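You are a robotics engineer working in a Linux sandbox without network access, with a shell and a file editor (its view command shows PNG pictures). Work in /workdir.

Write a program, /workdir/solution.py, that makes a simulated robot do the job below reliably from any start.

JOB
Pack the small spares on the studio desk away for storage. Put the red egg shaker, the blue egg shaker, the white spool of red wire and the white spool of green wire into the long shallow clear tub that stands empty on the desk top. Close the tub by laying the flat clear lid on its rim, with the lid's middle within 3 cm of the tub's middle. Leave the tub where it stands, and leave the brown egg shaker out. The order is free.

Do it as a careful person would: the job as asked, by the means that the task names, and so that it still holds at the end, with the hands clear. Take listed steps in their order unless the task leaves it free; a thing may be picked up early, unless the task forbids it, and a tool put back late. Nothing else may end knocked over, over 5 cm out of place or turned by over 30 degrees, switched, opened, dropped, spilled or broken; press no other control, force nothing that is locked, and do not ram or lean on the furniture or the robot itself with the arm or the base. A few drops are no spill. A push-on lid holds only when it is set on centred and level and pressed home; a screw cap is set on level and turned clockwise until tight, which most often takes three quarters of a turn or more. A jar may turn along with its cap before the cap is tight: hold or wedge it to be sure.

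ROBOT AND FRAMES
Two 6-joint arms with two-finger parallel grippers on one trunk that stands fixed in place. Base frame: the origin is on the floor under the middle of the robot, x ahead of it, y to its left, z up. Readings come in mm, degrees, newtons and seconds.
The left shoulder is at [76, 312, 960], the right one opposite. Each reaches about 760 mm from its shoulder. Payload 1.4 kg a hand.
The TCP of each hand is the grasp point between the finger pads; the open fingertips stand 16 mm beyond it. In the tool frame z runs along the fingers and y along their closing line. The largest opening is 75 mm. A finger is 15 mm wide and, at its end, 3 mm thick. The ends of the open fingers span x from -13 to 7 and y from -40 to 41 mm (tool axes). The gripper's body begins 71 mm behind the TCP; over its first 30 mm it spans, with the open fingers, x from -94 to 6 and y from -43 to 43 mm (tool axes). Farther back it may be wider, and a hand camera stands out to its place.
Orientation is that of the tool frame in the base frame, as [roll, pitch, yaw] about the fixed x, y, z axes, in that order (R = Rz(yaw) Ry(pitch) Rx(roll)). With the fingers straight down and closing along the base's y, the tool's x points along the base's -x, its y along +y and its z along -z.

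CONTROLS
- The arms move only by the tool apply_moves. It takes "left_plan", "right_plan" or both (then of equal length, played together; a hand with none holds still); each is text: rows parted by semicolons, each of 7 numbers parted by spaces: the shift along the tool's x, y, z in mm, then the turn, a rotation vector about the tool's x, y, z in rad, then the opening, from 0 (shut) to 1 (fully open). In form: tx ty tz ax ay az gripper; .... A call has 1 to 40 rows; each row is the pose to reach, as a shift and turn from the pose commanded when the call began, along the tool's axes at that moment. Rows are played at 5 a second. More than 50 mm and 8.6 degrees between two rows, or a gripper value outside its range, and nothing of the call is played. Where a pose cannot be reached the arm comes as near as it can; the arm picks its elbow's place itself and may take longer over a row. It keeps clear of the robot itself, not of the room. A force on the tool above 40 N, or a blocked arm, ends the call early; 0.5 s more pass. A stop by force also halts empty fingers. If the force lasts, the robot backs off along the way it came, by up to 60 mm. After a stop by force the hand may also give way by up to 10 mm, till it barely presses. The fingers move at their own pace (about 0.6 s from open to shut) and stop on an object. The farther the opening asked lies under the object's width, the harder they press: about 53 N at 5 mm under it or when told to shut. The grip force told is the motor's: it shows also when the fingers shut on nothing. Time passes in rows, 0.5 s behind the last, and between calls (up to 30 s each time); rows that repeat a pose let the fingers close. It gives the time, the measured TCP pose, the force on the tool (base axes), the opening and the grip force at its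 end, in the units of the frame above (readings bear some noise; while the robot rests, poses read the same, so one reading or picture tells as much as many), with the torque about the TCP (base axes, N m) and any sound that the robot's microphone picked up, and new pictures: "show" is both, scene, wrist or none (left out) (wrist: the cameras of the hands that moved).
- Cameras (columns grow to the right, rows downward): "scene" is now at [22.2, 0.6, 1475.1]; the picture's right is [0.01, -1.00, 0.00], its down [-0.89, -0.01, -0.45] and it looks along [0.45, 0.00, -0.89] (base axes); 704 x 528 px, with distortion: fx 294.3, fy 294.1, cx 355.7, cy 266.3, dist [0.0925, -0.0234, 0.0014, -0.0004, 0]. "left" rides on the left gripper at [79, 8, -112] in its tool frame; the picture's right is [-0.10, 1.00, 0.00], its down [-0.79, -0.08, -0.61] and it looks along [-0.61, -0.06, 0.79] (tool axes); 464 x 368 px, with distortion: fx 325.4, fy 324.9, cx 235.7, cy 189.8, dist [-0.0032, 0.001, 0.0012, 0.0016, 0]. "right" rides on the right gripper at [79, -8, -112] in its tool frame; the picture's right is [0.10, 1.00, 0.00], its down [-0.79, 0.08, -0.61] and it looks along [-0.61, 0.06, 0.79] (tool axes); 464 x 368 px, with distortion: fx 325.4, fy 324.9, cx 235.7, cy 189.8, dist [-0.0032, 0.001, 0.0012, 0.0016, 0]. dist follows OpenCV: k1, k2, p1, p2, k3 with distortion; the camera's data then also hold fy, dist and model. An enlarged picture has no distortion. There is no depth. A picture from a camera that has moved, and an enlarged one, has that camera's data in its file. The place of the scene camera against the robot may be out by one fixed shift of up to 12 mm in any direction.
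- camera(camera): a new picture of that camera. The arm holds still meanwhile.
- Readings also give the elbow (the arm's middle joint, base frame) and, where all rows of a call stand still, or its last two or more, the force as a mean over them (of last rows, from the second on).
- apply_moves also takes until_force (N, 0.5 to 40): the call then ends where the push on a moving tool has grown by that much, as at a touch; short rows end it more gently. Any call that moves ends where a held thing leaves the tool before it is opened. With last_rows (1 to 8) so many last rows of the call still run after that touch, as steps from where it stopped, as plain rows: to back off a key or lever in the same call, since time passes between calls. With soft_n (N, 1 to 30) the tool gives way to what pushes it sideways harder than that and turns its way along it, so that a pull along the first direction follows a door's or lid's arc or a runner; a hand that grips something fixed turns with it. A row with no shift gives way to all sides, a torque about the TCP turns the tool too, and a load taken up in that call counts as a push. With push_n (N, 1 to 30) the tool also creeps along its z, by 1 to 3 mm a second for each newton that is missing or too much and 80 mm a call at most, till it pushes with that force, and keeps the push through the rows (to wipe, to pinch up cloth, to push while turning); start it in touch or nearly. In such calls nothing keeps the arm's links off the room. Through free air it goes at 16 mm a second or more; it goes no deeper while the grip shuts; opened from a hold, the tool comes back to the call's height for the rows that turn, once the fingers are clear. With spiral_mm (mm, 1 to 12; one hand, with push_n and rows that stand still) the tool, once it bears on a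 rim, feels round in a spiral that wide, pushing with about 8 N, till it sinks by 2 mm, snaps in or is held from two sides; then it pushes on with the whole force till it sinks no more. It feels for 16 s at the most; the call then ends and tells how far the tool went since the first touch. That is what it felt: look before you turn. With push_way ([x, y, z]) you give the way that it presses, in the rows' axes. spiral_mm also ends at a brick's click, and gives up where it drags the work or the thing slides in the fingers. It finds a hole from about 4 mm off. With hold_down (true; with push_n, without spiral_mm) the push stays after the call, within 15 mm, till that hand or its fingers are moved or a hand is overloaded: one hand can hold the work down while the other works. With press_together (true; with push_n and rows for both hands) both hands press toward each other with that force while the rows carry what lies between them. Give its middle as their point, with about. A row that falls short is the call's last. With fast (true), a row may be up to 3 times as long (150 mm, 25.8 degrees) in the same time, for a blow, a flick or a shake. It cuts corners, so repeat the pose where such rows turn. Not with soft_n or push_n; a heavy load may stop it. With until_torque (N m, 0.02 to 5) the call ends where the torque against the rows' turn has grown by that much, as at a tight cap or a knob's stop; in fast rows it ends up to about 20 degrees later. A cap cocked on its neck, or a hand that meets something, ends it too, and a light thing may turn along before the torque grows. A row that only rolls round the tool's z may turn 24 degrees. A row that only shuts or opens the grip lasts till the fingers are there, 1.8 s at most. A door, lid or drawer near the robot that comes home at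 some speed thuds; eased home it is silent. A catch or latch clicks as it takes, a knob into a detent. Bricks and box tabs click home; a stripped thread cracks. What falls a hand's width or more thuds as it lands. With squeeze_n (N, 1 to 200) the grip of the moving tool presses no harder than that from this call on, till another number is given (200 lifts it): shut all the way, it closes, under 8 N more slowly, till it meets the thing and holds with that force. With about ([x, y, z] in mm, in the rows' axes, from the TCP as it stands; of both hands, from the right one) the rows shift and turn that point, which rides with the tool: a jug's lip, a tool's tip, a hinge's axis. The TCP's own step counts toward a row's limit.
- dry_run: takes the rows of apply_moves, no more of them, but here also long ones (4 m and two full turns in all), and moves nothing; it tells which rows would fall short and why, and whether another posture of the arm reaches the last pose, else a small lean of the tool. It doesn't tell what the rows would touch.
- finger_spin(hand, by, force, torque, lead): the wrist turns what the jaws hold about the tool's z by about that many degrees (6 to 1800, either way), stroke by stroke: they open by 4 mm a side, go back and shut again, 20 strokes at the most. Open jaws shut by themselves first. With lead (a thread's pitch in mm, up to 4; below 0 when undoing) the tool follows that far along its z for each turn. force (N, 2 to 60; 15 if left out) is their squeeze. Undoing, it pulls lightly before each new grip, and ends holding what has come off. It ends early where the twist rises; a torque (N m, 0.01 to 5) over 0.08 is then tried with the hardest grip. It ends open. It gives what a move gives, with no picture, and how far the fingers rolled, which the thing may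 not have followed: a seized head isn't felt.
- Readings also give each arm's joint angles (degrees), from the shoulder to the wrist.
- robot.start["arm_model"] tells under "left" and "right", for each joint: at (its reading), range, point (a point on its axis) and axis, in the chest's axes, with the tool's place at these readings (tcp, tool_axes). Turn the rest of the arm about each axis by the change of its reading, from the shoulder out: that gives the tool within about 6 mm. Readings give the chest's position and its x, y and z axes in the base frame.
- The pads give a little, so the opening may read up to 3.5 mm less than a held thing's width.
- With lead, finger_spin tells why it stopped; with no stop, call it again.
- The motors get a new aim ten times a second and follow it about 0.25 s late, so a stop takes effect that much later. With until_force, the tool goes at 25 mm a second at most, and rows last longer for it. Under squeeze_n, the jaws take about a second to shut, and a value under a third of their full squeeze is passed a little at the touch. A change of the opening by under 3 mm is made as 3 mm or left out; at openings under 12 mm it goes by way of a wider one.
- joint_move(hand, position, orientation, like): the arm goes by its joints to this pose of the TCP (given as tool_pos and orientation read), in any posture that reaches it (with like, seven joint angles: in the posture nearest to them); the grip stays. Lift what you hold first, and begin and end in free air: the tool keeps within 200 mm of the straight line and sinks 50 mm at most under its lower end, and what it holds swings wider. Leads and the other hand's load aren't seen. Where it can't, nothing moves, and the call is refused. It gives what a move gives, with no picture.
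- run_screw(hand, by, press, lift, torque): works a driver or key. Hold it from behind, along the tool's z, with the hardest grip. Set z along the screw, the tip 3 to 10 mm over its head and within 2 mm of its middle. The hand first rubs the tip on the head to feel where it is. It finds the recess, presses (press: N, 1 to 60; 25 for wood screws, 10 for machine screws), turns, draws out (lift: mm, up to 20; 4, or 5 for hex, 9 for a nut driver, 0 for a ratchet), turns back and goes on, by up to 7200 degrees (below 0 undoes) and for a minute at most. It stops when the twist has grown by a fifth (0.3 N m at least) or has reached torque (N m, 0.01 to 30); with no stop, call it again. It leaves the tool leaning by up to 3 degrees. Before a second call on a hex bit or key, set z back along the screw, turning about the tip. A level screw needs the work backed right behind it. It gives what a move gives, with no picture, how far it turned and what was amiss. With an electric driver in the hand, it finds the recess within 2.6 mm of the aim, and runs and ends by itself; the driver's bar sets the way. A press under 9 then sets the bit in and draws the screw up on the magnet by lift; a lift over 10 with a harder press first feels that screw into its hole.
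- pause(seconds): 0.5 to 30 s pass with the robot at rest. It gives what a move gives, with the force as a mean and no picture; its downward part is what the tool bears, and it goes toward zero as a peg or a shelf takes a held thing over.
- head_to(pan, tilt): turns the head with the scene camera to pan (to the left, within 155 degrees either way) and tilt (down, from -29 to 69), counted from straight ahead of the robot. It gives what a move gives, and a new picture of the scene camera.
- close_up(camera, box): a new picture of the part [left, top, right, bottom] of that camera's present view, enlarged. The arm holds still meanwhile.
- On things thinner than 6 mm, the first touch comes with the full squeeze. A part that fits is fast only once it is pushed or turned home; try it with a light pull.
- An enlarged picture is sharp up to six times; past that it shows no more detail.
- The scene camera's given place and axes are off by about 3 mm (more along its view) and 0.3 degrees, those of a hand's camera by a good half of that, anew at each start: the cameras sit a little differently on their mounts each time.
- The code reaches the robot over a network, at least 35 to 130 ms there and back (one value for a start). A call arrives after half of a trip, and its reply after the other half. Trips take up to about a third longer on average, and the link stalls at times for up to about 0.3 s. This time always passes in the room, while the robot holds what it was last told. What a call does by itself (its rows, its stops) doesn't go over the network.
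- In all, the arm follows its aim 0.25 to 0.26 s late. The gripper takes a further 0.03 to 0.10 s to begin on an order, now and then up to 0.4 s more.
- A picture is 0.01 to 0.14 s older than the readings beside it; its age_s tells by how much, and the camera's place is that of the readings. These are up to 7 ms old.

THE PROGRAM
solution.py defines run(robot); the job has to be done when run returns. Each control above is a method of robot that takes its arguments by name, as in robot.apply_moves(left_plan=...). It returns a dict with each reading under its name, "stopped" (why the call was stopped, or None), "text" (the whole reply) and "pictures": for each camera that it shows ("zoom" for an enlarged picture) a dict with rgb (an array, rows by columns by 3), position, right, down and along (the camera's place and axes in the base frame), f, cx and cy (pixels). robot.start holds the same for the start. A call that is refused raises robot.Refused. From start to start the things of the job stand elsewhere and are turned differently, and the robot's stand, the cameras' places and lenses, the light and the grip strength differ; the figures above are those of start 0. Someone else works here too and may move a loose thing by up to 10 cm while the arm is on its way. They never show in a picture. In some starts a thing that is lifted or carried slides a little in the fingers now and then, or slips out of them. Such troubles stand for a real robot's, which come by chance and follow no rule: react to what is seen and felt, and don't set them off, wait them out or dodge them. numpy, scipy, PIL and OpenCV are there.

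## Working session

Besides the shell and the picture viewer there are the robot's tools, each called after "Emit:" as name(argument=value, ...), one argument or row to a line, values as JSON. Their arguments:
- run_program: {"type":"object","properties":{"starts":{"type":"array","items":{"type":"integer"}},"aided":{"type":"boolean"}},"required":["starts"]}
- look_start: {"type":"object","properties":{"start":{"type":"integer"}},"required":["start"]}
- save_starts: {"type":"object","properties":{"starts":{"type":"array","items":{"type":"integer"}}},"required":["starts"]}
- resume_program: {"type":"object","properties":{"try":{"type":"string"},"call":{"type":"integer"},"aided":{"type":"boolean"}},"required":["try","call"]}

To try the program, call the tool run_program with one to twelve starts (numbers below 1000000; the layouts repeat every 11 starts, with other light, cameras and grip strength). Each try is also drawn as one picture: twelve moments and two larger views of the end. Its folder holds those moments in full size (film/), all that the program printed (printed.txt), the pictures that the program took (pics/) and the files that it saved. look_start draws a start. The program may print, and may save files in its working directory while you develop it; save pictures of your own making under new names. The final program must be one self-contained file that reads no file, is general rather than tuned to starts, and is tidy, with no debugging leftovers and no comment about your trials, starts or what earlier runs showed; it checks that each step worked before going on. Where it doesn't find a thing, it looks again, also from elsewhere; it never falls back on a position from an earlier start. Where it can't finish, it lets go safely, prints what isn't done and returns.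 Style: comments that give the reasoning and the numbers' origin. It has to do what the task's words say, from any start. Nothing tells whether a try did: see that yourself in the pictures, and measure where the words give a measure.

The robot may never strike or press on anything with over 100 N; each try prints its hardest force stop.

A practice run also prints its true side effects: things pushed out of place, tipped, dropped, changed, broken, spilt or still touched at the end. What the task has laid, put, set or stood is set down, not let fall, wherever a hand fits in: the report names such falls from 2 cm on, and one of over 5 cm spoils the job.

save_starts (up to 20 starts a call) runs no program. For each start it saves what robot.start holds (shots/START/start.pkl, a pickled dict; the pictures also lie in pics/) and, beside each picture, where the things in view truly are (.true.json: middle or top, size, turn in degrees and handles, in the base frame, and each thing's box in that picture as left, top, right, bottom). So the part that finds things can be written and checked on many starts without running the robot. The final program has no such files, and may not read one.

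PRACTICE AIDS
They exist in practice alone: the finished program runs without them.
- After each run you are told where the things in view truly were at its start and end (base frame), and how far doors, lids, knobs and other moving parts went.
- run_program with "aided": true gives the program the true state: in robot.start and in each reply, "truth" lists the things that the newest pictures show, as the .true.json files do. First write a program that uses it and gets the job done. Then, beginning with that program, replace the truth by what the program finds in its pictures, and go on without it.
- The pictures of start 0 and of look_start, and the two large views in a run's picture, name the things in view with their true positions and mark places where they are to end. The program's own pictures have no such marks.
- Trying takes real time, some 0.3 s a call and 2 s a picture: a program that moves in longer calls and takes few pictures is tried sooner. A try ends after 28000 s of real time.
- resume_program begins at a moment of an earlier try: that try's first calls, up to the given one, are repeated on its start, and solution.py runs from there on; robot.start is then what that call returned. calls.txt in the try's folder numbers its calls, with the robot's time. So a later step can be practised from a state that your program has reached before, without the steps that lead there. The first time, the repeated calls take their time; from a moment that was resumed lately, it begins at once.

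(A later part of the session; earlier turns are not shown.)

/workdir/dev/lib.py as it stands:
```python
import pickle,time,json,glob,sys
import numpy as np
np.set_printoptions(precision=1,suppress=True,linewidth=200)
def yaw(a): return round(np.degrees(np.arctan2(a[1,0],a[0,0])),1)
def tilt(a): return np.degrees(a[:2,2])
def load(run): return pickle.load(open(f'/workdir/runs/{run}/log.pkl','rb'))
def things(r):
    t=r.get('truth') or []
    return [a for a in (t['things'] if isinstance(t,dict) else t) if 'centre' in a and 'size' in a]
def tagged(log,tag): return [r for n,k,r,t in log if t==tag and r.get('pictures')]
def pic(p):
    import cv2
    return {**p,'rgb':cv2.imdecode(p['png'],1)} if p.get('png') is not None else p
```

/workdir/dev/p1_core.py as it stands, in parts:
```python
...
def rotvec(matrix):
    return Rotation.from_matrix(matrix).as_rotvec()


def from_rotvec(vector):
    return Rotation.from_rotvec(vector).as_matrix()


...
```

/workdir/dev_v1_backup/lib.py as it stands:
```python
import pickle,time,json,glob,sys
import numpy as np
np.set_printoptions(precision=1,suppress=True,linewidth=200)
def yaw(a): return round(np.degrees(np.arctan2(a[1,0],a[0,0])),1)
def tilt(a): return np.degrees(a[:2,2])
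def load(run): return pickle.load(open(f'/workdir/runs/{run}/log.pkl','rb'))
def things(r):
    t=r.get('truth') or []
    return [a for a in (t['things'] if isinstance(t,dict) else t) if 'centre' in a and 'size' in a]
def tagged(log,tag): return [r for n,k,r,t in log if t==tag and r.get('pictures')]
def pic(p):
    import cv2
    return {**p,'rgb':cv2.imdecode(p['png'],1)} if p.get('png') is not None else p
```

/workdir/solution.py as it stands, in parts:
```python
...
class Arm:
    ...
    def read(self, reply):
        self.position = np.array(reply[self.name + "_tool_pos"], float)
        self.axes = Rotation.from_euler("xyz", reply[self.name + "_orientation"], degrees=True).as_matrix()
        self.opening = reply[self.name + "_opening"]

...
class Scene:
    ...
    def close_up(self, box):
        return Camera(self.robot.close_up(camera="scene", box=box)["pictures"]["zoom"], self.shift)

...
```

Emit:
run_program(
  starts=[67,69,72,75],
  aided=true,
)

```text
start 67: the program ran to its end; ended at 622 s after 319 calls; force stops 0; side effects: none; picture: runs/018_start67/film.png
truly, at the start (base frame, mm): wire spool middle [531.0, 291.0, 835.0], turned 102.0 degrees; clear tub top [577.0, 28.0, 823.0], turned 2.0 degrees; egg shaker middle [546.0, 377.0, 848.0], turned -26.0 degrees; egg shaker middle [544.0, -238.0, 848.0], turned -175.0 degrees; wire spool middle [620.0, -205.0, 835.0], turned 29.0 degrees; tub lid middle [560.0, -370.0, 873.0], turned -90.0 degrees; clear tub middle [577.0, 28.0, 857.0], turned 2.0 degrees; fuse box middle [560.0, -370.0, 845.0], turned -90.0 degrees; step thirteen pad button middle [388.0, -420.0, 587.0], slid to -0.0 (shut 0.0, open 3.0); white note key middle [529.0, 537.0, 610.0], slid to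 -0.0 (shut 0.0, open 9.0); white note key middle [529.0, 561.0, 610.0], slid to -0.0 (shut 0.0, open 9.0); white note key middle [529.0, 467.0, 610.0], slid to -0.0 (shut 0.0, open 9.0); white note key middle [537.0, 512.0, 610.0], slid to -0.0 (shut 0.0, open 9.0); white note key middle [537.0, 492.0, 610.0], slid to -0.0 (shut 0.0, open 9.0); step nine pad button middle [432.0, -420.0, 587.0], slid to -0.0 (shut 0.0, open 3.0); white note key middle [537.0, 586.0, 610.0], slid to -0.0 (shut 0.0, open 9.0)
truly, at the end (base frame, mm): wire spool middle [582.0, 89.0, 839.0], turned 174.0 degrees; clear tub top [580.0, 29.0, 823.0], turned 2.0 degrees; egg shaker middle [550.0, 151.0, 852.0], turned -112.0 degrees; egg shaker middle [568.0, -46.0, 852.0], turned 94.0 degrees; wire spool middle [601.0, 14.0, 839.0], turned 30.0 degrees; tub lid middle [579.0, 32.0, 898.0], turned 2.0 degrees; clear tub middle [580.0, 29.0, 857.0], turned 2.0 degrees; guitar pick middle [430.0, -639.0, 821.0], turned -90.0 degrees; copper tumbler middle [490.0, -675.0, 888.0], turned -90.0 degrees
truly, parts that move: step thirteen pad button slides from 0 (shut) to 3 (open) mm: -0 at the start, -0 to -0 on the way, -0 at the end; white note key slides from 0 (shut) to 9 (open) mm: -0 at the start, -0 to -0 on the way, -0 at the end; step nine pad button slides from 0 (shut) to 3 (open) mm: -0 at the start, -0 to -0 on the way, -0 at the end; step fourteen pad button slides from 0 (shut) to 3 (open) mm: -0 at the start, -0 to -0 on the way, -0 at the end; step five pad button slides from 0 (shut) to 3 (open) mm: -0 at the start, -0 to -0 on the way, -0 at the end; step ten pad button slides from 0 (shut) to 3 (open) mm: -0 at the start, -0 to -0 on the way, -0 at the end; filter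 box high knob turns from 0 (shut) to 270 (open) degrees: 135 at the start, 135 to 135 on the way, 135 at the end; filter box mid knob turns from 0 (shut) to 270 (open) degrees: 135 at the start, 135 to 135 on the way, 135 at the end
Trying again: the tub has been moved.
hands saw {'red spool': array([581.,  84., 838.]), 'red egg': array([567., -51., 849.]), 'blue egg': array([559., 372., 846.]), 'green spool': array([ 616., -204.,  835.])} missing set()
hands saw {'red spool': array([584.,  85., 838.]), 'red egg': array([568., -49., 849.]), 'blue egg': array([552., 148., 849.]), 'green spool': array([ 615., -204.,  835.])} missing set()
Trying again: the lid is not to be seen over the tub.
The lid lies 2 mm from the tub's middle, turned by 0.1 degrees.

start 69: the program ran to its end; ended at 749 s after 367 calls; force stops 0; side effects: none; picture: runs/018_start69/film.png
truly, at the start (base frame, mm): wire spool middle [532.0, 232.0, 835.0], turned -67.0 degrees; clear tub top [594.0, -9.0, 823.0], turned -2.0 degrees; egg shaker middle [628.0, 337.0, 848.0], turned 90.0 degrees; egg shaker middle [546.0, -242.0, 848.0], turned -151.0 degrees; wire spool middle [657.0, -262.0, 835.0], turned -3.0 degrees; tub lid middle [560.0, -420.0, 873.0], turned -90.0 degrees; clear tub middle [594.0, -9.0, 857.0], turned -2.0 degrees; fuse box middle [560.0, -420.0, 845.0], turned -90.0 degrees; white note key middle [529.0, 323.0, 610.0], slid to -0.0 (shut 0.0, open 9.0); controller d key middle [529.0, 252.0, 610.0], slid to -0.0 (shut 0.0, open 9.0); white note key middle [537.0, 298.0, 610.0], slid to -0.0 (shut 0.0, open 9.0); controller c key middle [537.0, 278.0, 610.0], slid to -0.0 (shut 0.0, open 9.0); white note key middle [529.0, 346.0, 610.0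], slid to -0.0 (shut 0.0, open 9.0); controller e key middle [537.0, 227.0, 610.0], slid to -0.0 (shut 0.0, open 9.0); white note key middle [537.0, 372.0, 610.0], slid to -0.0 (shut 0.0, open 9.0); black note key middle [571.0, 311.0, 617.0], slid to -0.0 (shut 0.0, open 9.0)
truly, at the end (base frame, mm): wire spool middle [607.0, 65.0, 839.0], turned -36.0 degrees; clear tub top [594.0, -9.0, 823.0], turned -2.0 degrees; egg shaker middle [562.0, 100.0, 852.0], turned 76.0 degrees; egg shaker middle [592.0, -87.0, 852.0], turned 129.0 degrees; wire spool middle [616.0, -9.0, 839.0], turned 40.0 degrees; tub lid middle [594.0, -10.0, 898.0], turned -2.0 degrees; clear tub middle [594.0, -9.0, 857.0], turned -2.0 degrees; guitar pick middle [430.0, -689.0, 821.0], turned -90.0 degrees; copper tumbler middle [490.0, -725.0, 888.0], turned -90.0 degrees
truly, parts that move: white note key slides from 0 (shut) to 9 (open) mm: -0 at the start, -0 to -0 on the way, -0 at the end; controller d key slides from 0 (shut) to 9 (open) mm: -0 at the start, -0 to -0 on the way, -0 at the end; controller c key slides from 0 (shut) to 9 (open) mm: -0 at the start, -0 to -0 on the way, -0 at the end; controller e key slides from 0 (shut) to 9 (open) mm: -0 at the start, -0 to -0 on the way, -0 at the end; black note key slides from 0 (shut) to 9 (open) mm: -0 at the start, -0 to -0 on the way, -0 at the end; step thirteen pad button slides from 0 (shut) to 3 (open) mm: -0 at the start, -0 to -0 on the way, -0 at the end; step nine pad button slides from 0 (shut) to 3 (open) mm: -0 at the start, -0 to -0 on the way, -0 at the end; filter box high knob turns from 0 (shut) to 270 (open) degrees: 135 at the start, 135 to 135 on the way, 135 at the end
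Trying again: the tub has been moved.
hands saw {'red spool': array([607.,  65., 838.]), 'red egg': array([593., -88., 849.]), 'blue egg': array([634., 341., 846.]), 'green spool': array([ 658., -264.,  835.])} missing set()
hands saw {'red spool': array([607.,  64., 838.]), 'red egg': array([593., -89., 849.]), 'blue egg': array([563.,  98., 849.]), 'green spool': array([ 658., -263.,  835.])} missing set()
Trying again: the right arm was stopped in row 3 (right hand): the held thing left the tool; the commanded pose is now the measured one.
hands saw {'red spool': array([607.,  65., 838.]), 'red egg': array([593., -88., 849.]), 'blue egg': array([563.,  99., 849.]), 'green spool': array([ 666., -261.,  835.])} missing set()
Trying again: the lid is not to be seen over the tub.
The lid lies 1 mm from the tub's middle, turned by 0.2 degrees.

start 72: the program ran to its end; ended at 544 s after 297 calls; force stops 0; side effects: none; picture: runs/018_start72/film.png
truly, at the start (base frame, mm): wire spool middle [446.0, 316.0, 835.0], turned 173.0 degrees; clear tub top [530.0, 50.0, 823.0], turned 0.0 degrees; egg shaker middle [518.0, 287.0, 848.0], turned -176.0 degrees; egg shaker middle [438.0, -204.0, 848.0], turned -84.0 degrees; wire spool middle [596.0, -192.0, 835.0], turned -40.0 degrees; tub lid middle [510.0, -370.0, 873.0], turned -90.0 degrees; clear tub middle [530.0, 50.0, 857.0], turned 0.0 degrees; fuse box middle [510.0, -370.0, 845.0], turned -90.0 degrees; controller d key middle [479.0, 302.0, 610.0], slid to -0.0 (shut 0.0, open 9.0); controller e key middle [487.0, 277.0, 610.0], slid to -0.0 (shut 0.0, open 9.0); controller c key middle [487.0, 328.0, 610.0], slid to -0.0 (shut 0.0, open 9.0); controller f key middle [487.0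, 257.0, 610.0], slid to -0.0 (shut 0.0, open 9.0); white note key middle [487.0, 348.0, 610.0], slid to -0.0 (shut 0.0, open 9.0); black note key middle [521.0, 291.0, 617.0], slid to -0.0 (shut 0.0, open 9.0); black note key middle [521.0, 314.0, 617.0], slid to -0.0 (shut 0.0, open 9.0); controller g key middle [479.0, 232.0, 610.0], slid to -0.0 (shut 0.0, open 9.0)
truly, at the end (base frame, mm): wire spool middle [515.0, 114.0, 839.0], turned 107.0 degrees; clear tub top [530.0, 50.0, 823.0], turned 0.0 degrees; egg shaker middle [549.0, -58.0, 852.0], turned -160.0 degrees; egg shaker middle [526.0, -17.0, 852.0], turned -158.0 degrees; wire spool middle [531.0, 54.0, 839.0], turned 15.0 degrees; tub lid middle [528.0, 49.0, 898.0], turned 0.0 degrees; clear tub middle [530.0, 50.0, 857.0], turned 0.0 degrees; guitar pick middle [380.0, -639.0, 821.0], turned -90.0 degrees; copper tumbler middle [440.0, -675.0, 888.0], turned -90.0 degrees; fuse box middle [510.0, -370.0, 845.0], turned -90.0 degrees
truly, parts that move: controller d key slides from 0 (shut) to 9 (open) mm: -0 at the start, -0 to -0 on the way, -0 at the end; controller e key slides from 0 (shut) to 9 (open) mm: -0 at the start, -0 to -0 on the way, -0 at the end; controller c key slides from 0 (shut) to 9 (open) mm: -0 at the start, -0 to -0 on the way, -0 at the end; controller f key slides from 0 (shut) to 9 (open) mm: -0 at the start, -0 to -0 on the way, -0 at the end; white note key slides from 0 (shut) to 9 (open) mm: -0 at the start, -0 to -0 on the way, -0 at the end; black note key slides from 0 (shut) to 9 (open) mm: -0 at the start, -0 to -0 on the way, -0 at the end; controller g key slides from 0 (shut) to 9 (open) mm: -0 at the start, -0 to -0 on the way, -0 at the end; step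 thirteen pad button slides from 0 (shut) to 3 (open) mm: -0 at the start, -0 to -0 on the way, -0 at the end
Trying again: the tub has been moved.
hands saw {'red spool': array([516., 116., 838.]), 'red egg': array([530., -20., 849.]), 'blue egg': array([530., 278., 846.]), 'green spool': array([ 592., -194.,  835.])} missing set()
hands saw {'red spool': array([515., 117., 838.]), 'red egg': array([526., -15., 849.]), 'blue egg': array([549., -56., 849.]), 'green spool': array([ 593., -193.,  835.])} missing set()
Trying again: the lid is not to be seen over the tub.
The lid lies 2 mm from the tub's middle, turned by -0.1 degrees.

start 75: the program ran to its end; ended at 619 s after 340 calls; force stops 0; side effects: tub a lid on the floor; tub a lid was dropped, not set down; tub lid was let fall 85 cm into its place; picture: runs/018_start75/film.png
truly, at the start (base frame, mm): wire spool middle [549.0, 352.0, 835.0], turned -161.0 degrees; clear tub top [590.0, 76.0, 823.0], turned 7.0 degrees; egg shaker middle [663.0, 308.0, 848.0], turned 40.0 degrees; egg shaker middle [526.0, -276.0, 848.0], turned -76.0 degrees; wire spool middle [616.0, -262.0, 835.0], turned 128.0 degrees; tub lid middle [560.0, -420.0, 873.0], turned -90.0 degrees; clear tub middle [590.0, 76.0, 857.0], turned 7.0 degrees; fuse box middle [560.0, -420.0, 845.0], turned -90.0 degrees; white note key middle [529.0, 511.0, 610.0], slid to -0.0 (shut 0.0, open 9.0); white note key middle [529.0, 487.0, 610.0], slid to -0.0 (shut 0.0, open 9.0); white note key middle [537.0, 536.0, 610.0], slid to -0.0 (shut 0.0, open 9.0); white note key middle [529.0, 581.0, 610.0], slid to -0.0 (shut 0.0, open 9.0); white note key middle [537.0, 556.0, 610.0], slid to -0.0 (shut 0.0, open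 9.0); white note key middle [537.0, 462.0, 610.0], slid to -0.0 (shut 0.0, open 9.0); white note key middle [537.0, 442.0, 610.0], slid to -0.0 (shut 0.0, open 9.0); white note key middle [529.0, 417.0, 610.0], slid to -0.0 (shut 0.0, open 9.0)
truly, at the end (base frame, mm): wire spool middle [561.0, 155.0, 839.0], turned -155.0 degrees; clear tub top [590.0, 76.0, 823.0], turned 7.0 degrees; egg shaker middle [663.0, 308.0, 848.0], turned 40.0 degrees; egg shaker middle [604.0, -1.0, 852.0], turned -153.0 degrees; wire spool middle [590.0, 71.0, 839.0], turned -179.0 degrees; tub lid middle [20.0, -711.0, 9.0], turned 128.0 degrees; clear tub middle [590.0, 76.0, 857.0], turned 7.0 degrees; guitar pick middle [430.0, -689.0, 821.0], turned -90.0 degrees; copper tumbler middle [490.0, -725.0, 888.0], turned -90.0 degrees
truly, parts that move: white note key slides from 0 (shut) to 9 (open) mm: -0 at the start, -0 to -0 on the way, -0 at the end; step thirteen pad button slides from 0 (shut) to 3 (open) mm: -0 at the start, -0 to -0 on the way, -0 at the end; step nine pad button slides from 0 (shut) to 3 (open) mm: -0 at the start, -0 to -0 on the way, -0 at the end; black note key slides from 0 (shut) to 9 (open) mm: -0 at the start, -0 to -0 on the way, -0 at the end; filter box mid knob turns from 0 (shut) to 270 (open) degrees: 135 at the start, 135 to 135 on the way, 135 at the end; filter box low knob turns from 0 (shut) to 270 (open) degrees: 135 at the start, 135 to 135 on the way, 135 at the end; filter box high knob turns from 0 (shut) to 270 (open) degrees: 135 at the start, 135 to 135 on the way, 135 at the end; transport save button slides from 0 (shut) to 3 (open) mm: -0 at the start, -0 to -0 on the way, -0 at the end
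Trying again: the tub has been moved.
hands saw {'red egg': array([607.,  -1., 849.]), 'red spool': array([566., 155., 838.]), 'green spool': array([ 623., -267.,  835.])} missing {'blue egg'}
hands saw {'red egg': array([607.,  -1., 849.]), 'red spool': array([565., 155., 838.]), 'green spool': array([594.,  71., 838.])} missing {'blue egg'}
Trying again: the lid is not to be seen over the tub.
Trying again: the left arm was stopped in row 7 (left hand): the held thing left the tool; the commanded pose is now the measured one.
Trying again: the lid is not in the hand.
Trying again: the lid is not to be seen.
Not done: the blue egg was not seen in the tub.
Not done: the lid does not lie on the middle of the tub.
```

```bash
cd /workdir/dev; python3 an.py 018_start75 | awk '/pinch left/{f=1} f' | sed -e 's/spo\[[^]]*\]y[-0-9]*t[0-9]* //g; s/sha\[[^]]*\]y[-0-9]*t[0-9]* //g' | cut -c1-170 | head -120
```

```text
238    pinch left [-90.   91.5   0. ] 12
239 c205 move_lid/approach_lid/reach t372 l [672.7  90.9 997.3] F [-10.7   3.3  -2.3] o 72.9 
240 c206 move_lid/approach_lid/reach t377 l [ 474.  -299.   965.2] F [-5.6  5.9 -0.2] o 70.0 
241 c207 move_lid/approach_lid/lid_again/lid_near/close_up close_up lid[ 560 -420 873]y-90t0 tub[590 76 857]y7t0
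242 c208 move_lid/approach_lid/reach t379 l [ 472.4 -299.3  887.6] F [-2.1  2.2  2.1] o 70.0 
243 c209 move_lid/approach_lid/lid_again/lid_near/close_up close_up lid[ 560 -420 873]y-90t0 tub[590 76 857]y7t0
244 c210 move_lid/approach_lid/reach t383 l [ 472.9 -329.5  888.5] F [-5.7  9.3  2.5] o 70.0 
245 c211 move_lid/pinch_lid t386 l [ 472.5 -330.8  904. ] F [ 1.9 -2.7  1. ] o 10.2 
246 c212 move_lid/pinch_lid/grip t388 l [ 473.5 -333.9  927. ] F [ 1.6 -2.4 -0.4] o 5.3 
247 c213 move_lid/lay_lid/reach t389 l [ 473.4 -329.6  945.4] F [ 7.5 -8.3 -3.3] o 5.0 
248 c214 move_lid/lay_lid/reach t391 l [ 471.8 -329.   963.2] F [ 6.3 -8.3 -3.3] o 5.0 
249 c215 move_lid/lay_lid t399 l [ 442.4 -236.3  967.6] F [ 5.5 -7.9 -2.9] o 5.0 
250 c216 move_lid/lay_lid t408 l [464.9 -90.4 961.2] F [-3.4  4.8  0.6] o 5.0 
251 c217 move_lid/lay_lid t415 l [495.  -26.8 959.6] F [-2.1  2.7  0.3] o 5.0 
252 c218 move_lid/grip t416 l [495.  -26.8 959.6] F [-2.9  2.6  0.4] o 5.0 
253 c219 move_lid/reach t417 l [494.6 -25.2 962.9] F [-2.4  3.1 -0.9] o 5.0 
254 c220 move_lid t425 l [ 451.6 -120.3  971.5] F [ 3.4 -4.7 -4.4] o 5.0 
255 c221 move_lid t434 l [ 449.1 -268.   957.6] F [-4.3  5.4  0.1] o 5.0 
256 c222 move_lid t441 l [ 471.6 -328.9  958.6] F [-6.3  7.2  0.7] o 5.0 
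257 c223 move_lid t444 l [ 474.1 -334.1  924.7] F [-3.3  4.4  2.5] o 5.0 
258 c224 move_lid/release_lid/grip t445 l [ 473.7 -331.4  902. ] F [-10.1  11.6   3. ] o 14.0 
259 c225 move_lid/release_lid/grip t446 l [ 473.3 -331.3  898.4] F [-1.2  1.8  1.2] o 22.1 
260 c226 move_lid/release_lid/grip t447 l [ 473.1 -331.5  898.3] F [-0.7  1.5  1.2] o 30.1 
261 c227 move_lid/release_lid/grip t448 l [ 473.3 -331.3  898.1] F [-1.9  2.3  1.6] o 40.0 
262 c228 move_lid/release_lid/grip t449 l [ 473.4 -331.4  898. ] F [ 1.8 -1.6  0.2] o 50.1 
263 c229 move_lid/release_lid/shift t455 l [ 473.3 -292.6  909.7] F [ 5.1 -6.7 -1.5] o 50.1 
264 c230 move_lid/withdraw/rise/reach t456 l [ 473.2 -292.7  963.5] F [-4.3  4.2 -1.8] o 50.1 
265 c231 move_lid/withdraw/rise/reach t458 l [ 474.4 -292.7  953.3] F [-10.3  10.9   2.2] o 50.1 
266 c232 move_lid/withdraw/rise/reach t459 l [ 475.1 -292.5  973.3] F [-1.5  0.2 -2.7] o 50.1 
267 c233 move_lid/withdraw/park t468 l [ 423.9  547.6 1021.8] F [5.1 3.7 2.5] o 68.0 
268 c234 move_lid/withdraw/park t473 l [ 153.1  554.8 1027.1] F [ 0.4  0.  -0.2] o 74.1 
269 c235 move_lid/withdraw/park joint_move lid[ 556 -430 873]y-93t0 tub[590 76 857]y7t0
270 c236 find_resting/fd2/find/close_up close_up lid[ 556 -430 873]y-93t0 tub[590 76 857]y7t0
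271    lid None
272 c237 survey/search/<genexpr>/find_tub/ta2/tub_again/close_up close_up lid[ 556 -430 873]y-93t0 tub[590 76 857]y7t0
273 c238 survey/search/<genexpr>/find_lid/lid_again/lid_near/close_up close_up lid[ 556 -430 873]y-93t0 tub[590 76 857]y7t0
274    pinch left [-110.    91.5    0. ] 12
275 c239 move_lid/approach_lid/reach t483 l [665.3  81.6 999.2] F [-9.2  2.8 -0.7] o 74.1 
276 c240 move_lid/approach_lid/reach t488 l [ 457.9 -304.4  973.9] F [-5.6  6.7  0.2] o 71.1 
277 c241 move_lid/approach_lid/lid_again/lid_near/close_up close_up lid[ 556 -430 873]y-93t0 tub[590 76 857]y7t0
278 c242 move_lid/approach_lid/reach t490 l [ 455.9 -302.6  888.3] F [-8.3 10.8  3.7] o 71.1 
279 c243 move_lid/approach_lid/lid_again/lid_near/close_up close_up lid[ 556 -430 873]y-93t0 tub[590 76 857]y7t0
280 c244 move_lid/approach_lid/reach t494 l [ 455.5 -334.6  891.9] F [-7.8  8.7  1.7] o 71.1 
281 c245 move_lid/approach_lid/reach t495 l [ 455.6 -334.2  890. ] F [ 6.7 -6.8 -1.3] o 71.0 
282 c246 move_lid/pinch_lid t498 l [ 451.8 -337.5  913.6] F [ 6.7 -8.1 -2. ] o 9.4 stopped in row 7 (left hand): the held thing left the tool; the commanded pose is now t
283 c247 move_lid/grip t499 l [ 452.4 -339.3  925. ] F [ 0.7 -1.6  0.5] o 5.3 
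284 c248 move_lid/reach t501 l [ 454.6 -332.8  941. ] F [-1.8  0.6 -1. ] o 5.2 
285 c249 move_lid/reach t502 l [ 454.5 -333.5  957.2] F [ 2.2 -3.  -3. ] o 5.2 
286 c250 move_lid t503 l [ 454.5 -333.5  957.4] F [ 1.2 -2.4 -2.4] o 5.2 
287 c251 move_lid t506 l [ 455.3 -339.   923.7] F [-2.4  4.2  1.8] o 5.2 
288 c252 move_lid/release_lid/grip t507 l [ 456.  -336.9  911.2] F [-2.   3.3  2.9] o 14.1 
289 c253 move_lid/release_lid/grip t509 l [ 456.7 -336.8  913.5] F [0.3 1.8 0.5] o 22.3 
290 c254 move_lid/release_lid/grip t510 l [ 456.3 -336.7  911.9] F [-0.8  1.5  0.6] o 30.2 
291 c255 move_lid/release_lid/grip t511 l [ 456.  -336.8  912. ] F [-2.7  5.4  0.5] o 40.3 
292 c256 move_lid/release_lid/grip t512 l [ 456.3 -336.7  912. ] F [0.  0.  0.5] o 50.3 
293 c257 move_lid/release_lid/shift t517 l [ 457.3 -295.6  922.8] F [ 4.6 -6.3 -1.5] o 50.3 
294 c258 move_lid/withdraw/rise/reach t518 l [ 455.5 -292.1  977.7] F [ 4.8 -5.8 -2.7] o 50.3 
295 c259 move_lid/withdraw/rise/reach t520 l [ 455.4 -296.1  962.7] F [-7.3  8.5  2.1] o 50.3 
296 c260 move_lid/withdraw/rise/reach t521 l [ 454.2 -295.8  979.7] F [ 4.2 -4.3 -3.6] o 50.3 
297 c261 move_lid/withdraw/park t530 l [433.1 549.3 988.8] F [4.6 4.  0.2] o 68.3 
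298 c262 move_lid/withdraw/park t535 l [156.8 562.  991.4] F [0.9 2.  0.9] o 74.3 
299 c263 move_lid/withdraw/park joint_move lid[ 544 -436 873]y-100t0 tub[590 76 857]y7t0
300 c264 find_resting/fd2/find/close_up close_up lid[ 544 -436 873]y-100t0 tub[590 76 857]y7t0
301    lid None
302 c265 survey/search/<genexpr>/find_tub/ta2/tub_again/close_up close_up lid[ 544 -436 873]y-100t0 tub[590 76 857]y7t0
303 c266 survey/search/<genexpr>/find_lid/lid_again/lid_near/close_up close_up lid[ 544 -436 873]y-100t0 tub[590 76 857]y7t0
304    pinch left [-110.    91.5    0. ] 8
305 c267 move_lid/approach_lid/reach t545 l [ 677.3   81.  1001.2] F [-2.8  0.3 -0.1] o 71.3 
306 c268 move_lid/approach_lid/reach t550 l [ 461.2 -298.5  971.1] F [-6.1  6.3  1.7] o 71.3 
307 c269 move_lid/approach_lid/lid_again/lid_near/close_up close_up lid[ 544 -436 873]y-100t0 tub[590 76 857]y7t0
308 c270 move_lid/approach_lid/reach t552 l [ 461.8 -300.5  894.7] F [ 4.8 -4.6 -0.7] o 71.3 
309 c271 move_lid/approach_lid/reach t553 l [ 460.4 -298.1  894.6] F [ 6.3 -7.5 -2.8] o 71.3 
310 c272 move_lid/approach_lid/reach t554 l [ 460.5 -297.9  892.9] F [-0.8  0.4  0.5] o 71.1 
311 c273 move_lid/approach_lid/lid_again/lid_near/close_up close_up lid[ 544 -436 873]y-100t0 tub[590 76 857]y7t0
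312 c274 move_lid/approach_lid/reach t558 l [ 457.6 -324.9  893. ] F [-6.9  7.8  2.9] o 71.3 
313 c275 move_lid/approach_lid/reach t560 l [ 456.2 -328.2  893. ] F [-4.8  7.5  2.6] o 71.3 
314 c276 move_lid/approach_lid/reach t560 l [ 455.3 -327.9  894.9] F [  8.9 -11.   -2.3] o 71.1 
315 c277 move_lid/pinch_lid t569 l [ 451.5 -327.9  874.7] F [ 1.6 -0.7  0.2] o 11.3 
316 c278 move_lid/pinch_lid t571 l [ 450.7 -326.7  869.7] F [-2.6  2.2  0.8] o 10.1 
317 c279 move_lid/pinch_lid/grip t572 l [ 451.1 -327.2  872.1] F [-2.9  4.5  1.8] o 0.0 
318 c280 move_lid/grip t573 l [ 451.1 -327.2  872.1] F [-1.8  3.3  1.9] o 0.0 
319 c281 move_lid/release_lid/grip t574 l [ 451.1 -327.2  872.1] F [-3.6  3.5  2.1] o 14.0 
320 c282 move_lid/release_lid/grip t576 l [ 451.1 -327.2  872.1] F [-2.5  4.1  1.2] o 22.0 
321 c283 move_lid/release_lid/grip t576 l [ 451.1 -327.2  872.1] F [-3.8  3.4  0.7] o 30.0 
322 c284 move_lid/release_lid/grip t578 l [ 450.9 -328.3  877.8] F [-1.3  1.5  0.8] o 40.0 
323 c285 move_lid/release_lid/grip t579 l [ 451.8 -329.1  882.9] F [ 2.  -2.6  1. ] o 49.8 
324 c286 move_lid/release_lid/shift t584 l [ 456.9 -290.9  882.9] F [ 4.5 -6.4 -2.5] o 50.0 
325 c287 move_lid/withdraw/rise/reach t585 l [ 456.7 -288.9  915.7] F [ 7.3 -8.3 -4. ] o 50.0 
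326 c288 move_lid/withdraw/rise/reach t587 l [ 456.5 -288.2  968.6] F [ 0.  -0.2 -2.4] o 50.0 
327 c289 move_lid/withdraw/park t596 l [ 395.6  550.5 1030.1] F [-2.4 -2.8 -4.3] o 68.0 
328 c290 move_lid/withdraw/park t600 l [ 153.4  557.2 1032.1] F [1.4 2.5 1.8] o 74.1 
329 c291 move_lid/withdraw/park joint_move lid[ 20 -711  9]y128t0 tub[590 76 857]y7t0
330 c292 find_resting/fd2/find/close_up close_up lid[ 20 -711  9]y128t0 tub[590 76 857]y7t0
331    lid None
332 c293 survey/search/<genexpr>/find_tub/ta2/tub_again/close_up close_up lid[ 20 -711  9]y128t0 tub[590 76 857]y7t0
333 c294 survey/search/<genexpr>/find_lid/lid_again/lid_near/close_up close_up lid[ 20 -711  9]y128t0 tub[590 76 857]y7t0
334 c295 survey/search/<genexpr>/find_lid/close_up close_up lid[ 20 -711  9]y128t0 tub[590 76 857]y7t0
335 c296 survey/search/<genexpr>/find_lid/lid_near/close_up close_up lid[ 20 -711  9]y128t0 tub[590 76 857]y7t0
336 c297 survey/search/<genexpr>/find_lid/close_up close_up lid[ 20 -711  9]y128t0 tub[590 76 857]y7t0
337 c298 survey/search/<genexpr>/find_lid/lid_near/close_up close_up lid[ 20 -711  9]y128t0 tub[590 76 857]y7t0
338 c299 survey/search/<genexpr>/face head_to lid[ 20 -711  9]y128t0 tub[590 76 857]y7t0
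339 c300 survey/search/<genexpr>/find_lid/lid_again/lid_near/close_up close_up lid[ 20 -711  9]y128t0 tub[590 76 857]y7t0
340 c301 survey/search/<genexpr>/find_lid/close_up close_up lid[ 20 -711  9]y128t0 tub[590 76 857]y7t0
341 c302 survey/search/<genexpr>/find_lid/lid_near/close_up close_up lid[ 20 -711  9]y128t0 tub[590 76 857]y7t0
342 c303 survey/search/<genexpr>/find_lid/close_up close_up lid[ 20 -711  9]y128t0 tub[590 76 857]y7t0
343 c304 survey/search/<genexpr>/find_lid/lid_near/close_up close_up lid[ 20 -711  9]y128t0 tub[590 76 857]y7t0
344 c305 survey/search/<genexpr>/face head_to lid[ 20 -711  9]y128t0 tub[590 76 857]y7t0
345 c306 survey/search/<genexpr>/find_lid/lid_again/lid_near/close_up close_up lid[ 20 -711  9]y128t0 tub[590 76 857]y7t0
346 c307 survey/search/<genexpr>/find_lid/close_up close_up lid[ 20 -711  9]y128t0 tub[590 76 857]y7t0
347 c308 survey/search/<genexpr>/find_lid/lid_near/close_up close_up lid[ 20 -711  9]y128t0 tub[590 76 857]y7t0
348 c309 survey/search/<genexpr>/find_lid/close_up close_up lid[ 20 -711  9]y128t0 tub[590 76 857]y7t0
349 c310 survey/search/<genexpr>/find_lid/lid_near/close_up close_up lid[ 20 -711  9]y128t0 tub[590 76 857]y7t0
350 c311 survey/search/<genexpr>/face head_to lid[ 20 -711  9]y128t0 tub[590 76 857]y7t0
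351 c312 survey/search/<genexpr>/find_lid/lid_again/lid_near/close_up close_up lid[ 20 -711  9]y128t0 tub[590 76 857]y7t0
352 c313 survey/search/<genexpr>/find_lid/close_up close_up lid[ 20 -711  9]y128t0 tub[590 76 857]y7t0
353 c314 survey/search/<genexpr>/find_lid/lid_near/close_up close_up lid[ 20 -711  9]y128t0 tub[590 76 857]y7t0
354 c315 survey/search/<genexpr>/find_lid/close_up close_up lid[ 20 -711  9]y128t0 tub[590 76 857]y7t0
355 c316 survey/search/<genexpr>/find_lid/lid_near/close_up close_up lid[ 20 -711  9]y128t0 tub[590 76 857]y7t0
356 c317 survey/search/face head_to lid[ 20 -711  9]y128t0 tub[590 76 857]y7t0
357 c318 find_resting/fd2/find/close_up close_up lid[ 20 -711  9]y128t0 tub[590 76 857]y7t0
```

View /workdir/runs/018_start75/film.png

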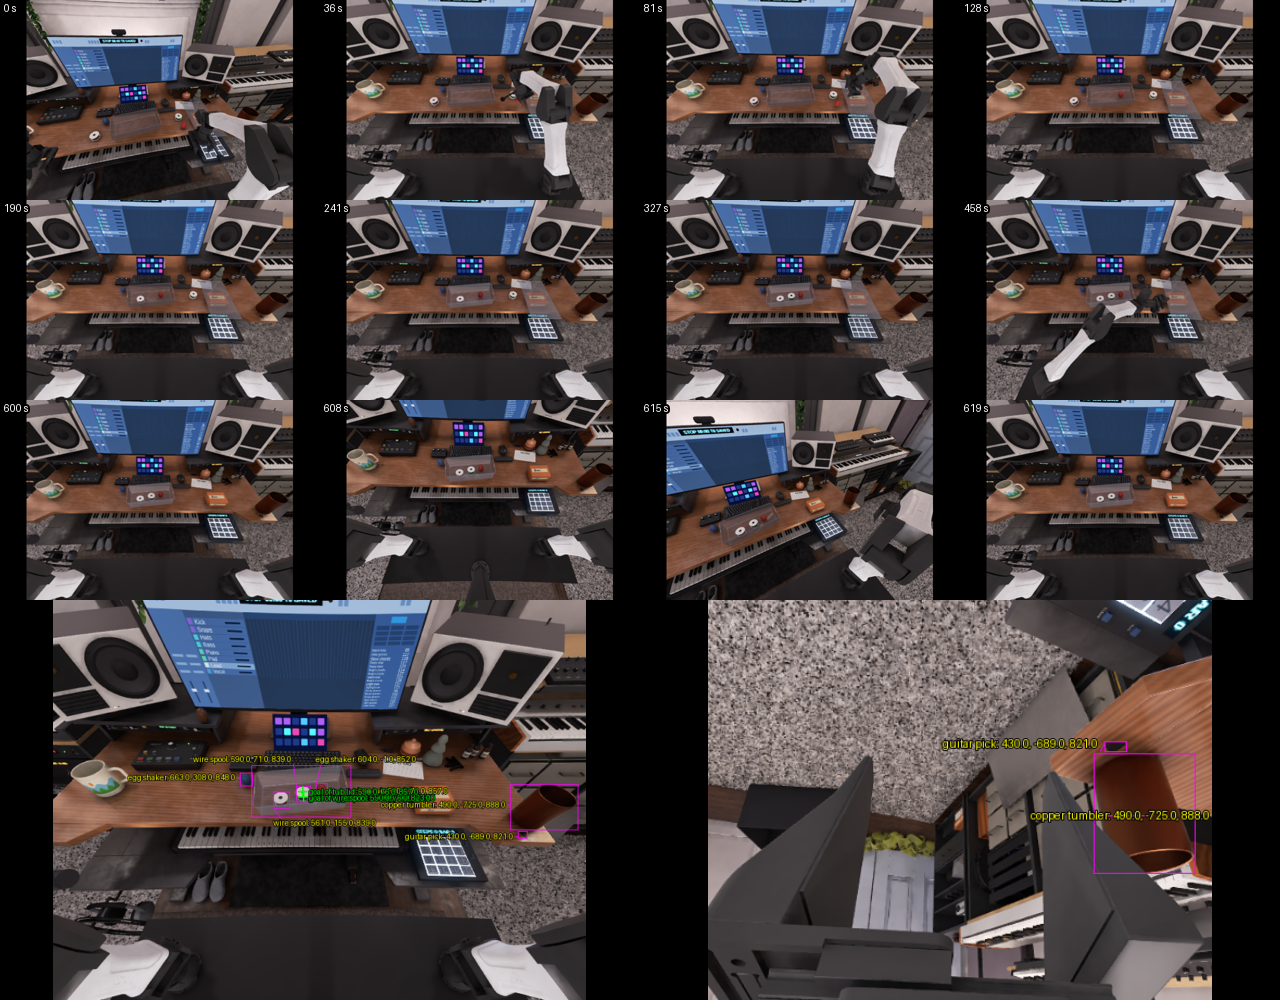

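```bash
cd /workdir/dev; python3 - <<'EOF'
from lib import *
import os,collections
c=collections.Counter();sh=[]
for d in sorted(glob.glob('/workdir/runs/01[678]*')):
    log=load(d.split('/')[-1])
    for i,(n,k,r,t) in enumerate(log):
        if n=='note' and k['what']=='plan_pinch': v=k['v'][0];c[(v['arm'],int(v['point'][0]),int(v['tilt']),round(yaw(v['axes'])))]+=1
        if n=='note' and k['what']=='find' and k['v'][0]: sh.append(k['v'][0]['share'])
print(c,np.percentile(sh,[0,5,50])*100)
log=load('018_start75')
calls=[(log[i][1]) for i in range(315,329)]
open('/workdir/solution.py','w').write(open('p1_core.py').read()+'''
CALLS=%r
def run(robot):
    def snap(tag):
        r=robot.close_up(camera="scene",box=[400,200,640,380]);cv2.imwrite(tag+".png",np.array(r["pictures"]["zoom"]["rgb"])[...,::-1])
        t=r["truth"];t=t["things"] if isinstance(t,dict) else t
        print(tag,[(a["centre"],a["yaw"],a["tilt"]) for a in t if a["name"]=="tub lid"])
    snap("s00")
    for n,k in enumerate(CALLS[:12]):
        rows=np.array([r.split() for r in k["left_plan"].split(";")],float);o,R=np.zeros(3),np.eye(3)
        for f in range(0,len(rows),10 if n<2 else 40):
            part=rows[f:f+(10 if n<2 else 40)]
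            plan=";".join(" ".join("%%.4f"%%v for v in (*((p[:3]-o)@R),*rotvec(R.T@from_rotvec(p[3:6])),p[6])) for p in part)
            o,R=part[-1,:3],from_rotvec(part[-1,3:6])
            r=robot.apply_moves(**{**k,"left_plan":plan});print(r["left_tool_pos"],r["left_opening"],end=" ")
            if n<3 or n>7: snap("s%%02d_%%02d"%%(n,f))
'''%calls)
EOF
```

```text
Counter({('left', -70, 12, 0): 8, ('left', -70, 16, 0): 7, ('left', -90, 12, 0): 6, ('left', -90, 16, 0): 3, ('left', -110, 8, 0): 3, ('left', -70, 8, 0): 2, ('left', -90, 8, 0): 2, ('left', -110, 16, 0): 2, ('left', -50, 12, 15): 1, ('left', -110, 12, 0): 1}) [61.9 70.2 97.6]
```

Emit:
resume_program(
  try="018_start75",
  call=276,
  aided=true,
)

```text
start 75: the program ran to its end; ended at 589 s after 26 calls; force stops 0; side effects: tub a lid on the floor; tub a lid was dropped, not set down; tub lid was let fall 85 cm into its place; picture: runs/019_start75/film.png
truly, at the start (base frame, mm): wire spool middle [549.0, 352.0, 835.0], turned -161.0 degrees; clear tub top [590.0, 76.0, 823.0], turned 7.0 degrees; egg shaker middle [663.0, 308.0, 848.0], turned 40.0 degrees; egg shaker middle [526.0, -276.0, 848.0], turned -76.0 degrees; wire spool middle [616.0, -262.0, 835.0], turned 128.0 degrees; tub lid middle [560.0, -420.0, 873.0], turned -90.0 degrees; clear tub middle [590.0, 76.0, 857.0], turned 7.0 degrees; fuse box middle [560.0, -420.0, 845.0], turned -90.0 degrees; white note key middle [529.0, 511.0, 610.0], slid to -0.0 (shut 0.0, open 9.0); white note key middle [529.0, 487.0, 610.0], slid to -0.0 (shut 0.0, open 9.0); white note key middle [537.0, 536.0, 610.0], slid to -0.0 (shut 0.0, open 9.0); white note key middle [529.0, 581.0, 610.0], slid to -0.0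 (shut 0.0, open 9.0); white note key middle [537.0, 556.0, 610.0], slid to -0.0 (shut 0.0, open 9.0); white note key middle [537.0, 462.0, 610.0], slid to -0.0 (shut 0.0, open 9.0); white note key middle [537.0, 442.0, 610.0], slid to -0.0 (shut 0.0, open 9.0); white note key middle [529.0, 417.0, 610.0], slid to -0.0 (shut 0.0, open 9.0)
truly, at the end (base frame, mm): wire spool middle [561.0, 155.0, 839.0], turned -155.0 degrees; clear tub top [590.0, 76.0, 823.0], turned 7.0 degrees; egg shaker middle [663.0, 308.0, 848.0], turned 40.0 degrees; egg shaker middle [604.0, -1.0, 852.0], turned -153.0 degrees; wire spool middle [590.0, 71.0, 839.0], turned -179.0 degrees; clear tub middle [590.0, 76.0, 857.0], turned 7.0 degrees; fuse box middle [560.0, -420.0, 845.0], turned -90.0 degrees; wrist rest middle [720.0, -185.0, 829.0]; index card middle [760.0, -365.0, 821.0], turned -102.0 degrees; white note key middle [529.0, -312.0, 610.0], slid to -0.0 (shut 0.0, open 9.0); white note key middle [537.0, -286.0, 610.0], slid to -0.0 (shut 0.0, open 9.0); white note key middle [537.0, -266.0, 610.0], slid to -0.0 (shut 0.0, open 9.0); white note key middle [529.0, -241.0, 610.0], slid to -0.0 (shut 0.0, open 9.0); black note key middle [571.0, -300.0, 617.0], slid to -0.0 (shut 0.0, open 9.0); black note key middle [571.0, -253.0, 617.0], slid to -0.0 (shut 0.0, open 9.0); black note key middle [571.0, -323.0, 617.0], slid to -0.0 (shut 0.0, open 9.0)
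truly, parts that move: white note key slides from 0 (shut) to 9 (open) mm: -0 at the start, -0 to -0 on the way, -0 at the end; step thirteen pad button slides from 0 (shut) to 3 (open) mm: -0 at the start, -0 to -0 on the way, -0 at the end; step nine pad button slides from 0 (shut) to 3 (open) mm: -0 at the start, -0 to -0 on the way, -0 at the end; black note key slides from 0 (shut) to 9 (open) mm: -0 at the start, -0 to -0 on the way, -0 at the end; filter box mid knob turns from 0 (shut) to 270 (open) degrees: 135 at the start, 135 to 135 on the way, 135 at the end; filter box low knob turns from 0 (shut) to 270 (open) degrees: 135 at the start, 135 to 135 on the way, 135 at the end; filter box high knob turns from 0 (shut) to 270 (open) degrees: 135 at the start, 135 to 135 on the way, 135 at the end; transport save button slides from 0 (shut) to 3 (open) mm: -0 at the start, -0 to -0 on the way, -0 at the end
s00 [([544.0, -436.0, 873.0], -100.0, 0)]
[453.7, -327.6, 888.6] 61.0 s00_00 [([544.0, -436.0, 873.0], -100.0, 0)]
[451.7, -327.0, 881.0] 44.0 s00_10 [([544.0, -436.0, 874.0], -100.0, 1)]
[451.4, -327.8, 875.1] 21.8 s00_20 [([18.0, -519.0, 8.0], 171.0, 0)]
[450.7, -327.2, 872.2] 10.6 s00_30 [([18.0, -519.0, 8.0], 171.0, 0)]
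[450.6, -327.2, 872.2] 10.6 s01_00 [([18.0, -519.0, 8.0], 171.0, 0)]
[450.8, -327.2, 872.2] 0.0 s02_00 [([18.0, -519.0, 8.0], 171.0, 0)]
[450.8, -327.2, 872.1] 0.0 [450.8, -327.1, 872.1] 14.0 [450.9, -327.1, 872.1] 22.0 [450.9, -327.1, 872.1] 30.0 [451.1, -328.2, 877.9] 40.0 [451.3, -328.7, 882.3] 49.8 s08_00 [([18.0, -519.0, 8.0], 171.0, 0)]
[456.9, -290.9, 882.7] 50.0 s09_00 [([18.0, -519.0, 8.0], 171.0, 0)]
[455.9, -289.2, 915.7] 50.0 s10_00 [([18.0, -519.0, 8.0], 171.0, 0)]
[455.9, -287.6, 967.6] 50.0 s11_00 [([18.0, -519.0, 8.0], 171.0, 0)]
```

```bash
cd /workdir/runs/019_start75; ls . film | head -50; python3 -c "
import cv2,numpy as np,glob
f=[x for x in sorted(glob.glob('**/s0*.png',recursive=True))][:4]
im=[cv2.resize(cv2.imread(x),(600,450)) for x in f];cv2.imwrite('/workdir/pics/a.png',np.vstack([np.hstack(im[:2]),np.hstack(im[2:])]))"; cat calls.txt | tail -28 | cut -c1-200 | head -12
```

```text
.:
calls.txt
film
film.png
pics
printed.txt
s00.png
s00_00.png
s00_10.png
s00_20.png
s00_30.png
s01_00.png
s02_00.png
s08_00.png
s09_00.png
s10_00.png
s11_00.png
solution.py

film:
00_0s.png
01_24s.png
02_49s.png
03_81s.png
04_108s.png
05_145s.png
06_190s.png
07_241s.png
08_308s.png
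09_383s.png
10_483s.png
11_589s.png
275 559.6 s apply_moves
276 560.5 s apply_moves
277 560.6 s close_up
278 563.2 s apply_moves
279 563.2 s close_up
280 565.8 s apply_moves
281 565.9 s close_up
282 568.6 s apply_moves
283 568.6 s close_up
284 571.4 s apply_moves
285 571.5 s close_up
286 572.5 s apply_moves
```

View /workdir/pics/a.png

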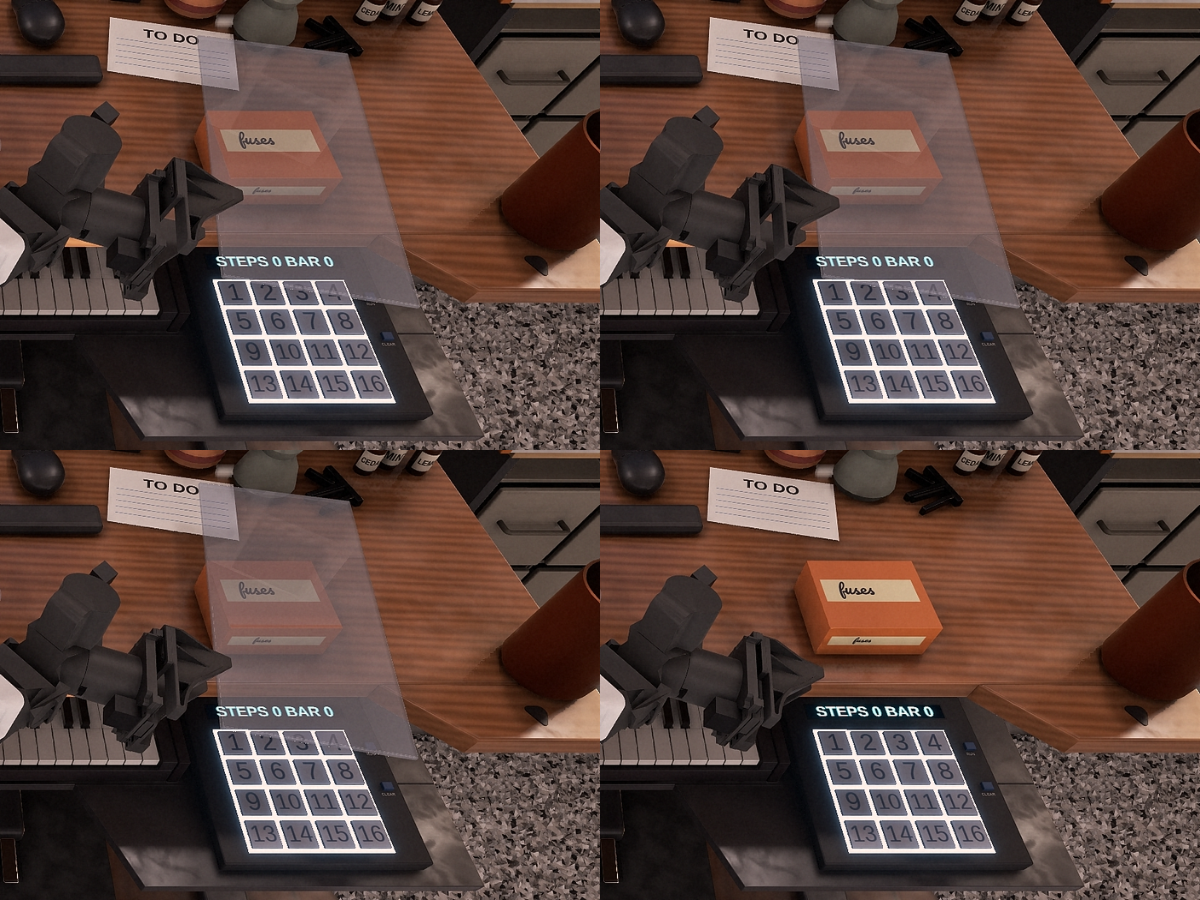

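```bash
cd /workdir/dev; python3 - <<'EOF'
from lib import *
log=load('018_start75')
open('/workdir/solution.py','w').write(open('p1_core.py').read()+'''
K=%r
def run(robot):
    def snap(tag):
        r=robot.close_up(camera="scene",box=[400,200,640,380]);cv2.imwrite(tag+".png",np.array(r["pictures"]["zoom"]["rgb"])[...,::-1])
        t=r["truth"];t=t["things"] if isinstance(t,dict) else t
        print(tag,[(a["centre"],a["yaw"],a["tilt"]) for a in t if a["name"]=="tub lid"])
    rows=np.array([r.split() for r in K["left_plan"].split(";")],float);o,R=rows[19,:3],from_rotvec(rows[19,3:6])
    for f in range(20,30):
        part=rows[f:f+1]
        plan=";".join(" ".join("%%.4f"%%v for v in (*((p[:3]-o)@R),*rotvec(R.T@from_rotvec(p[3:6])),p[6])) for p in part)
        o,R=part[-1,:3],from_rotvec(part[-1,3:6])
        r=robot.apply_moves(**{**K,"left_plan":plan});print(r["left_tool_pos"],r["left_opening"],r["left_grasp_force"],r.get("sound"),end=" ")
        snap("s%%02d"%%f)
'''%log[315][1])
EOF
```

```text
(no output)
```

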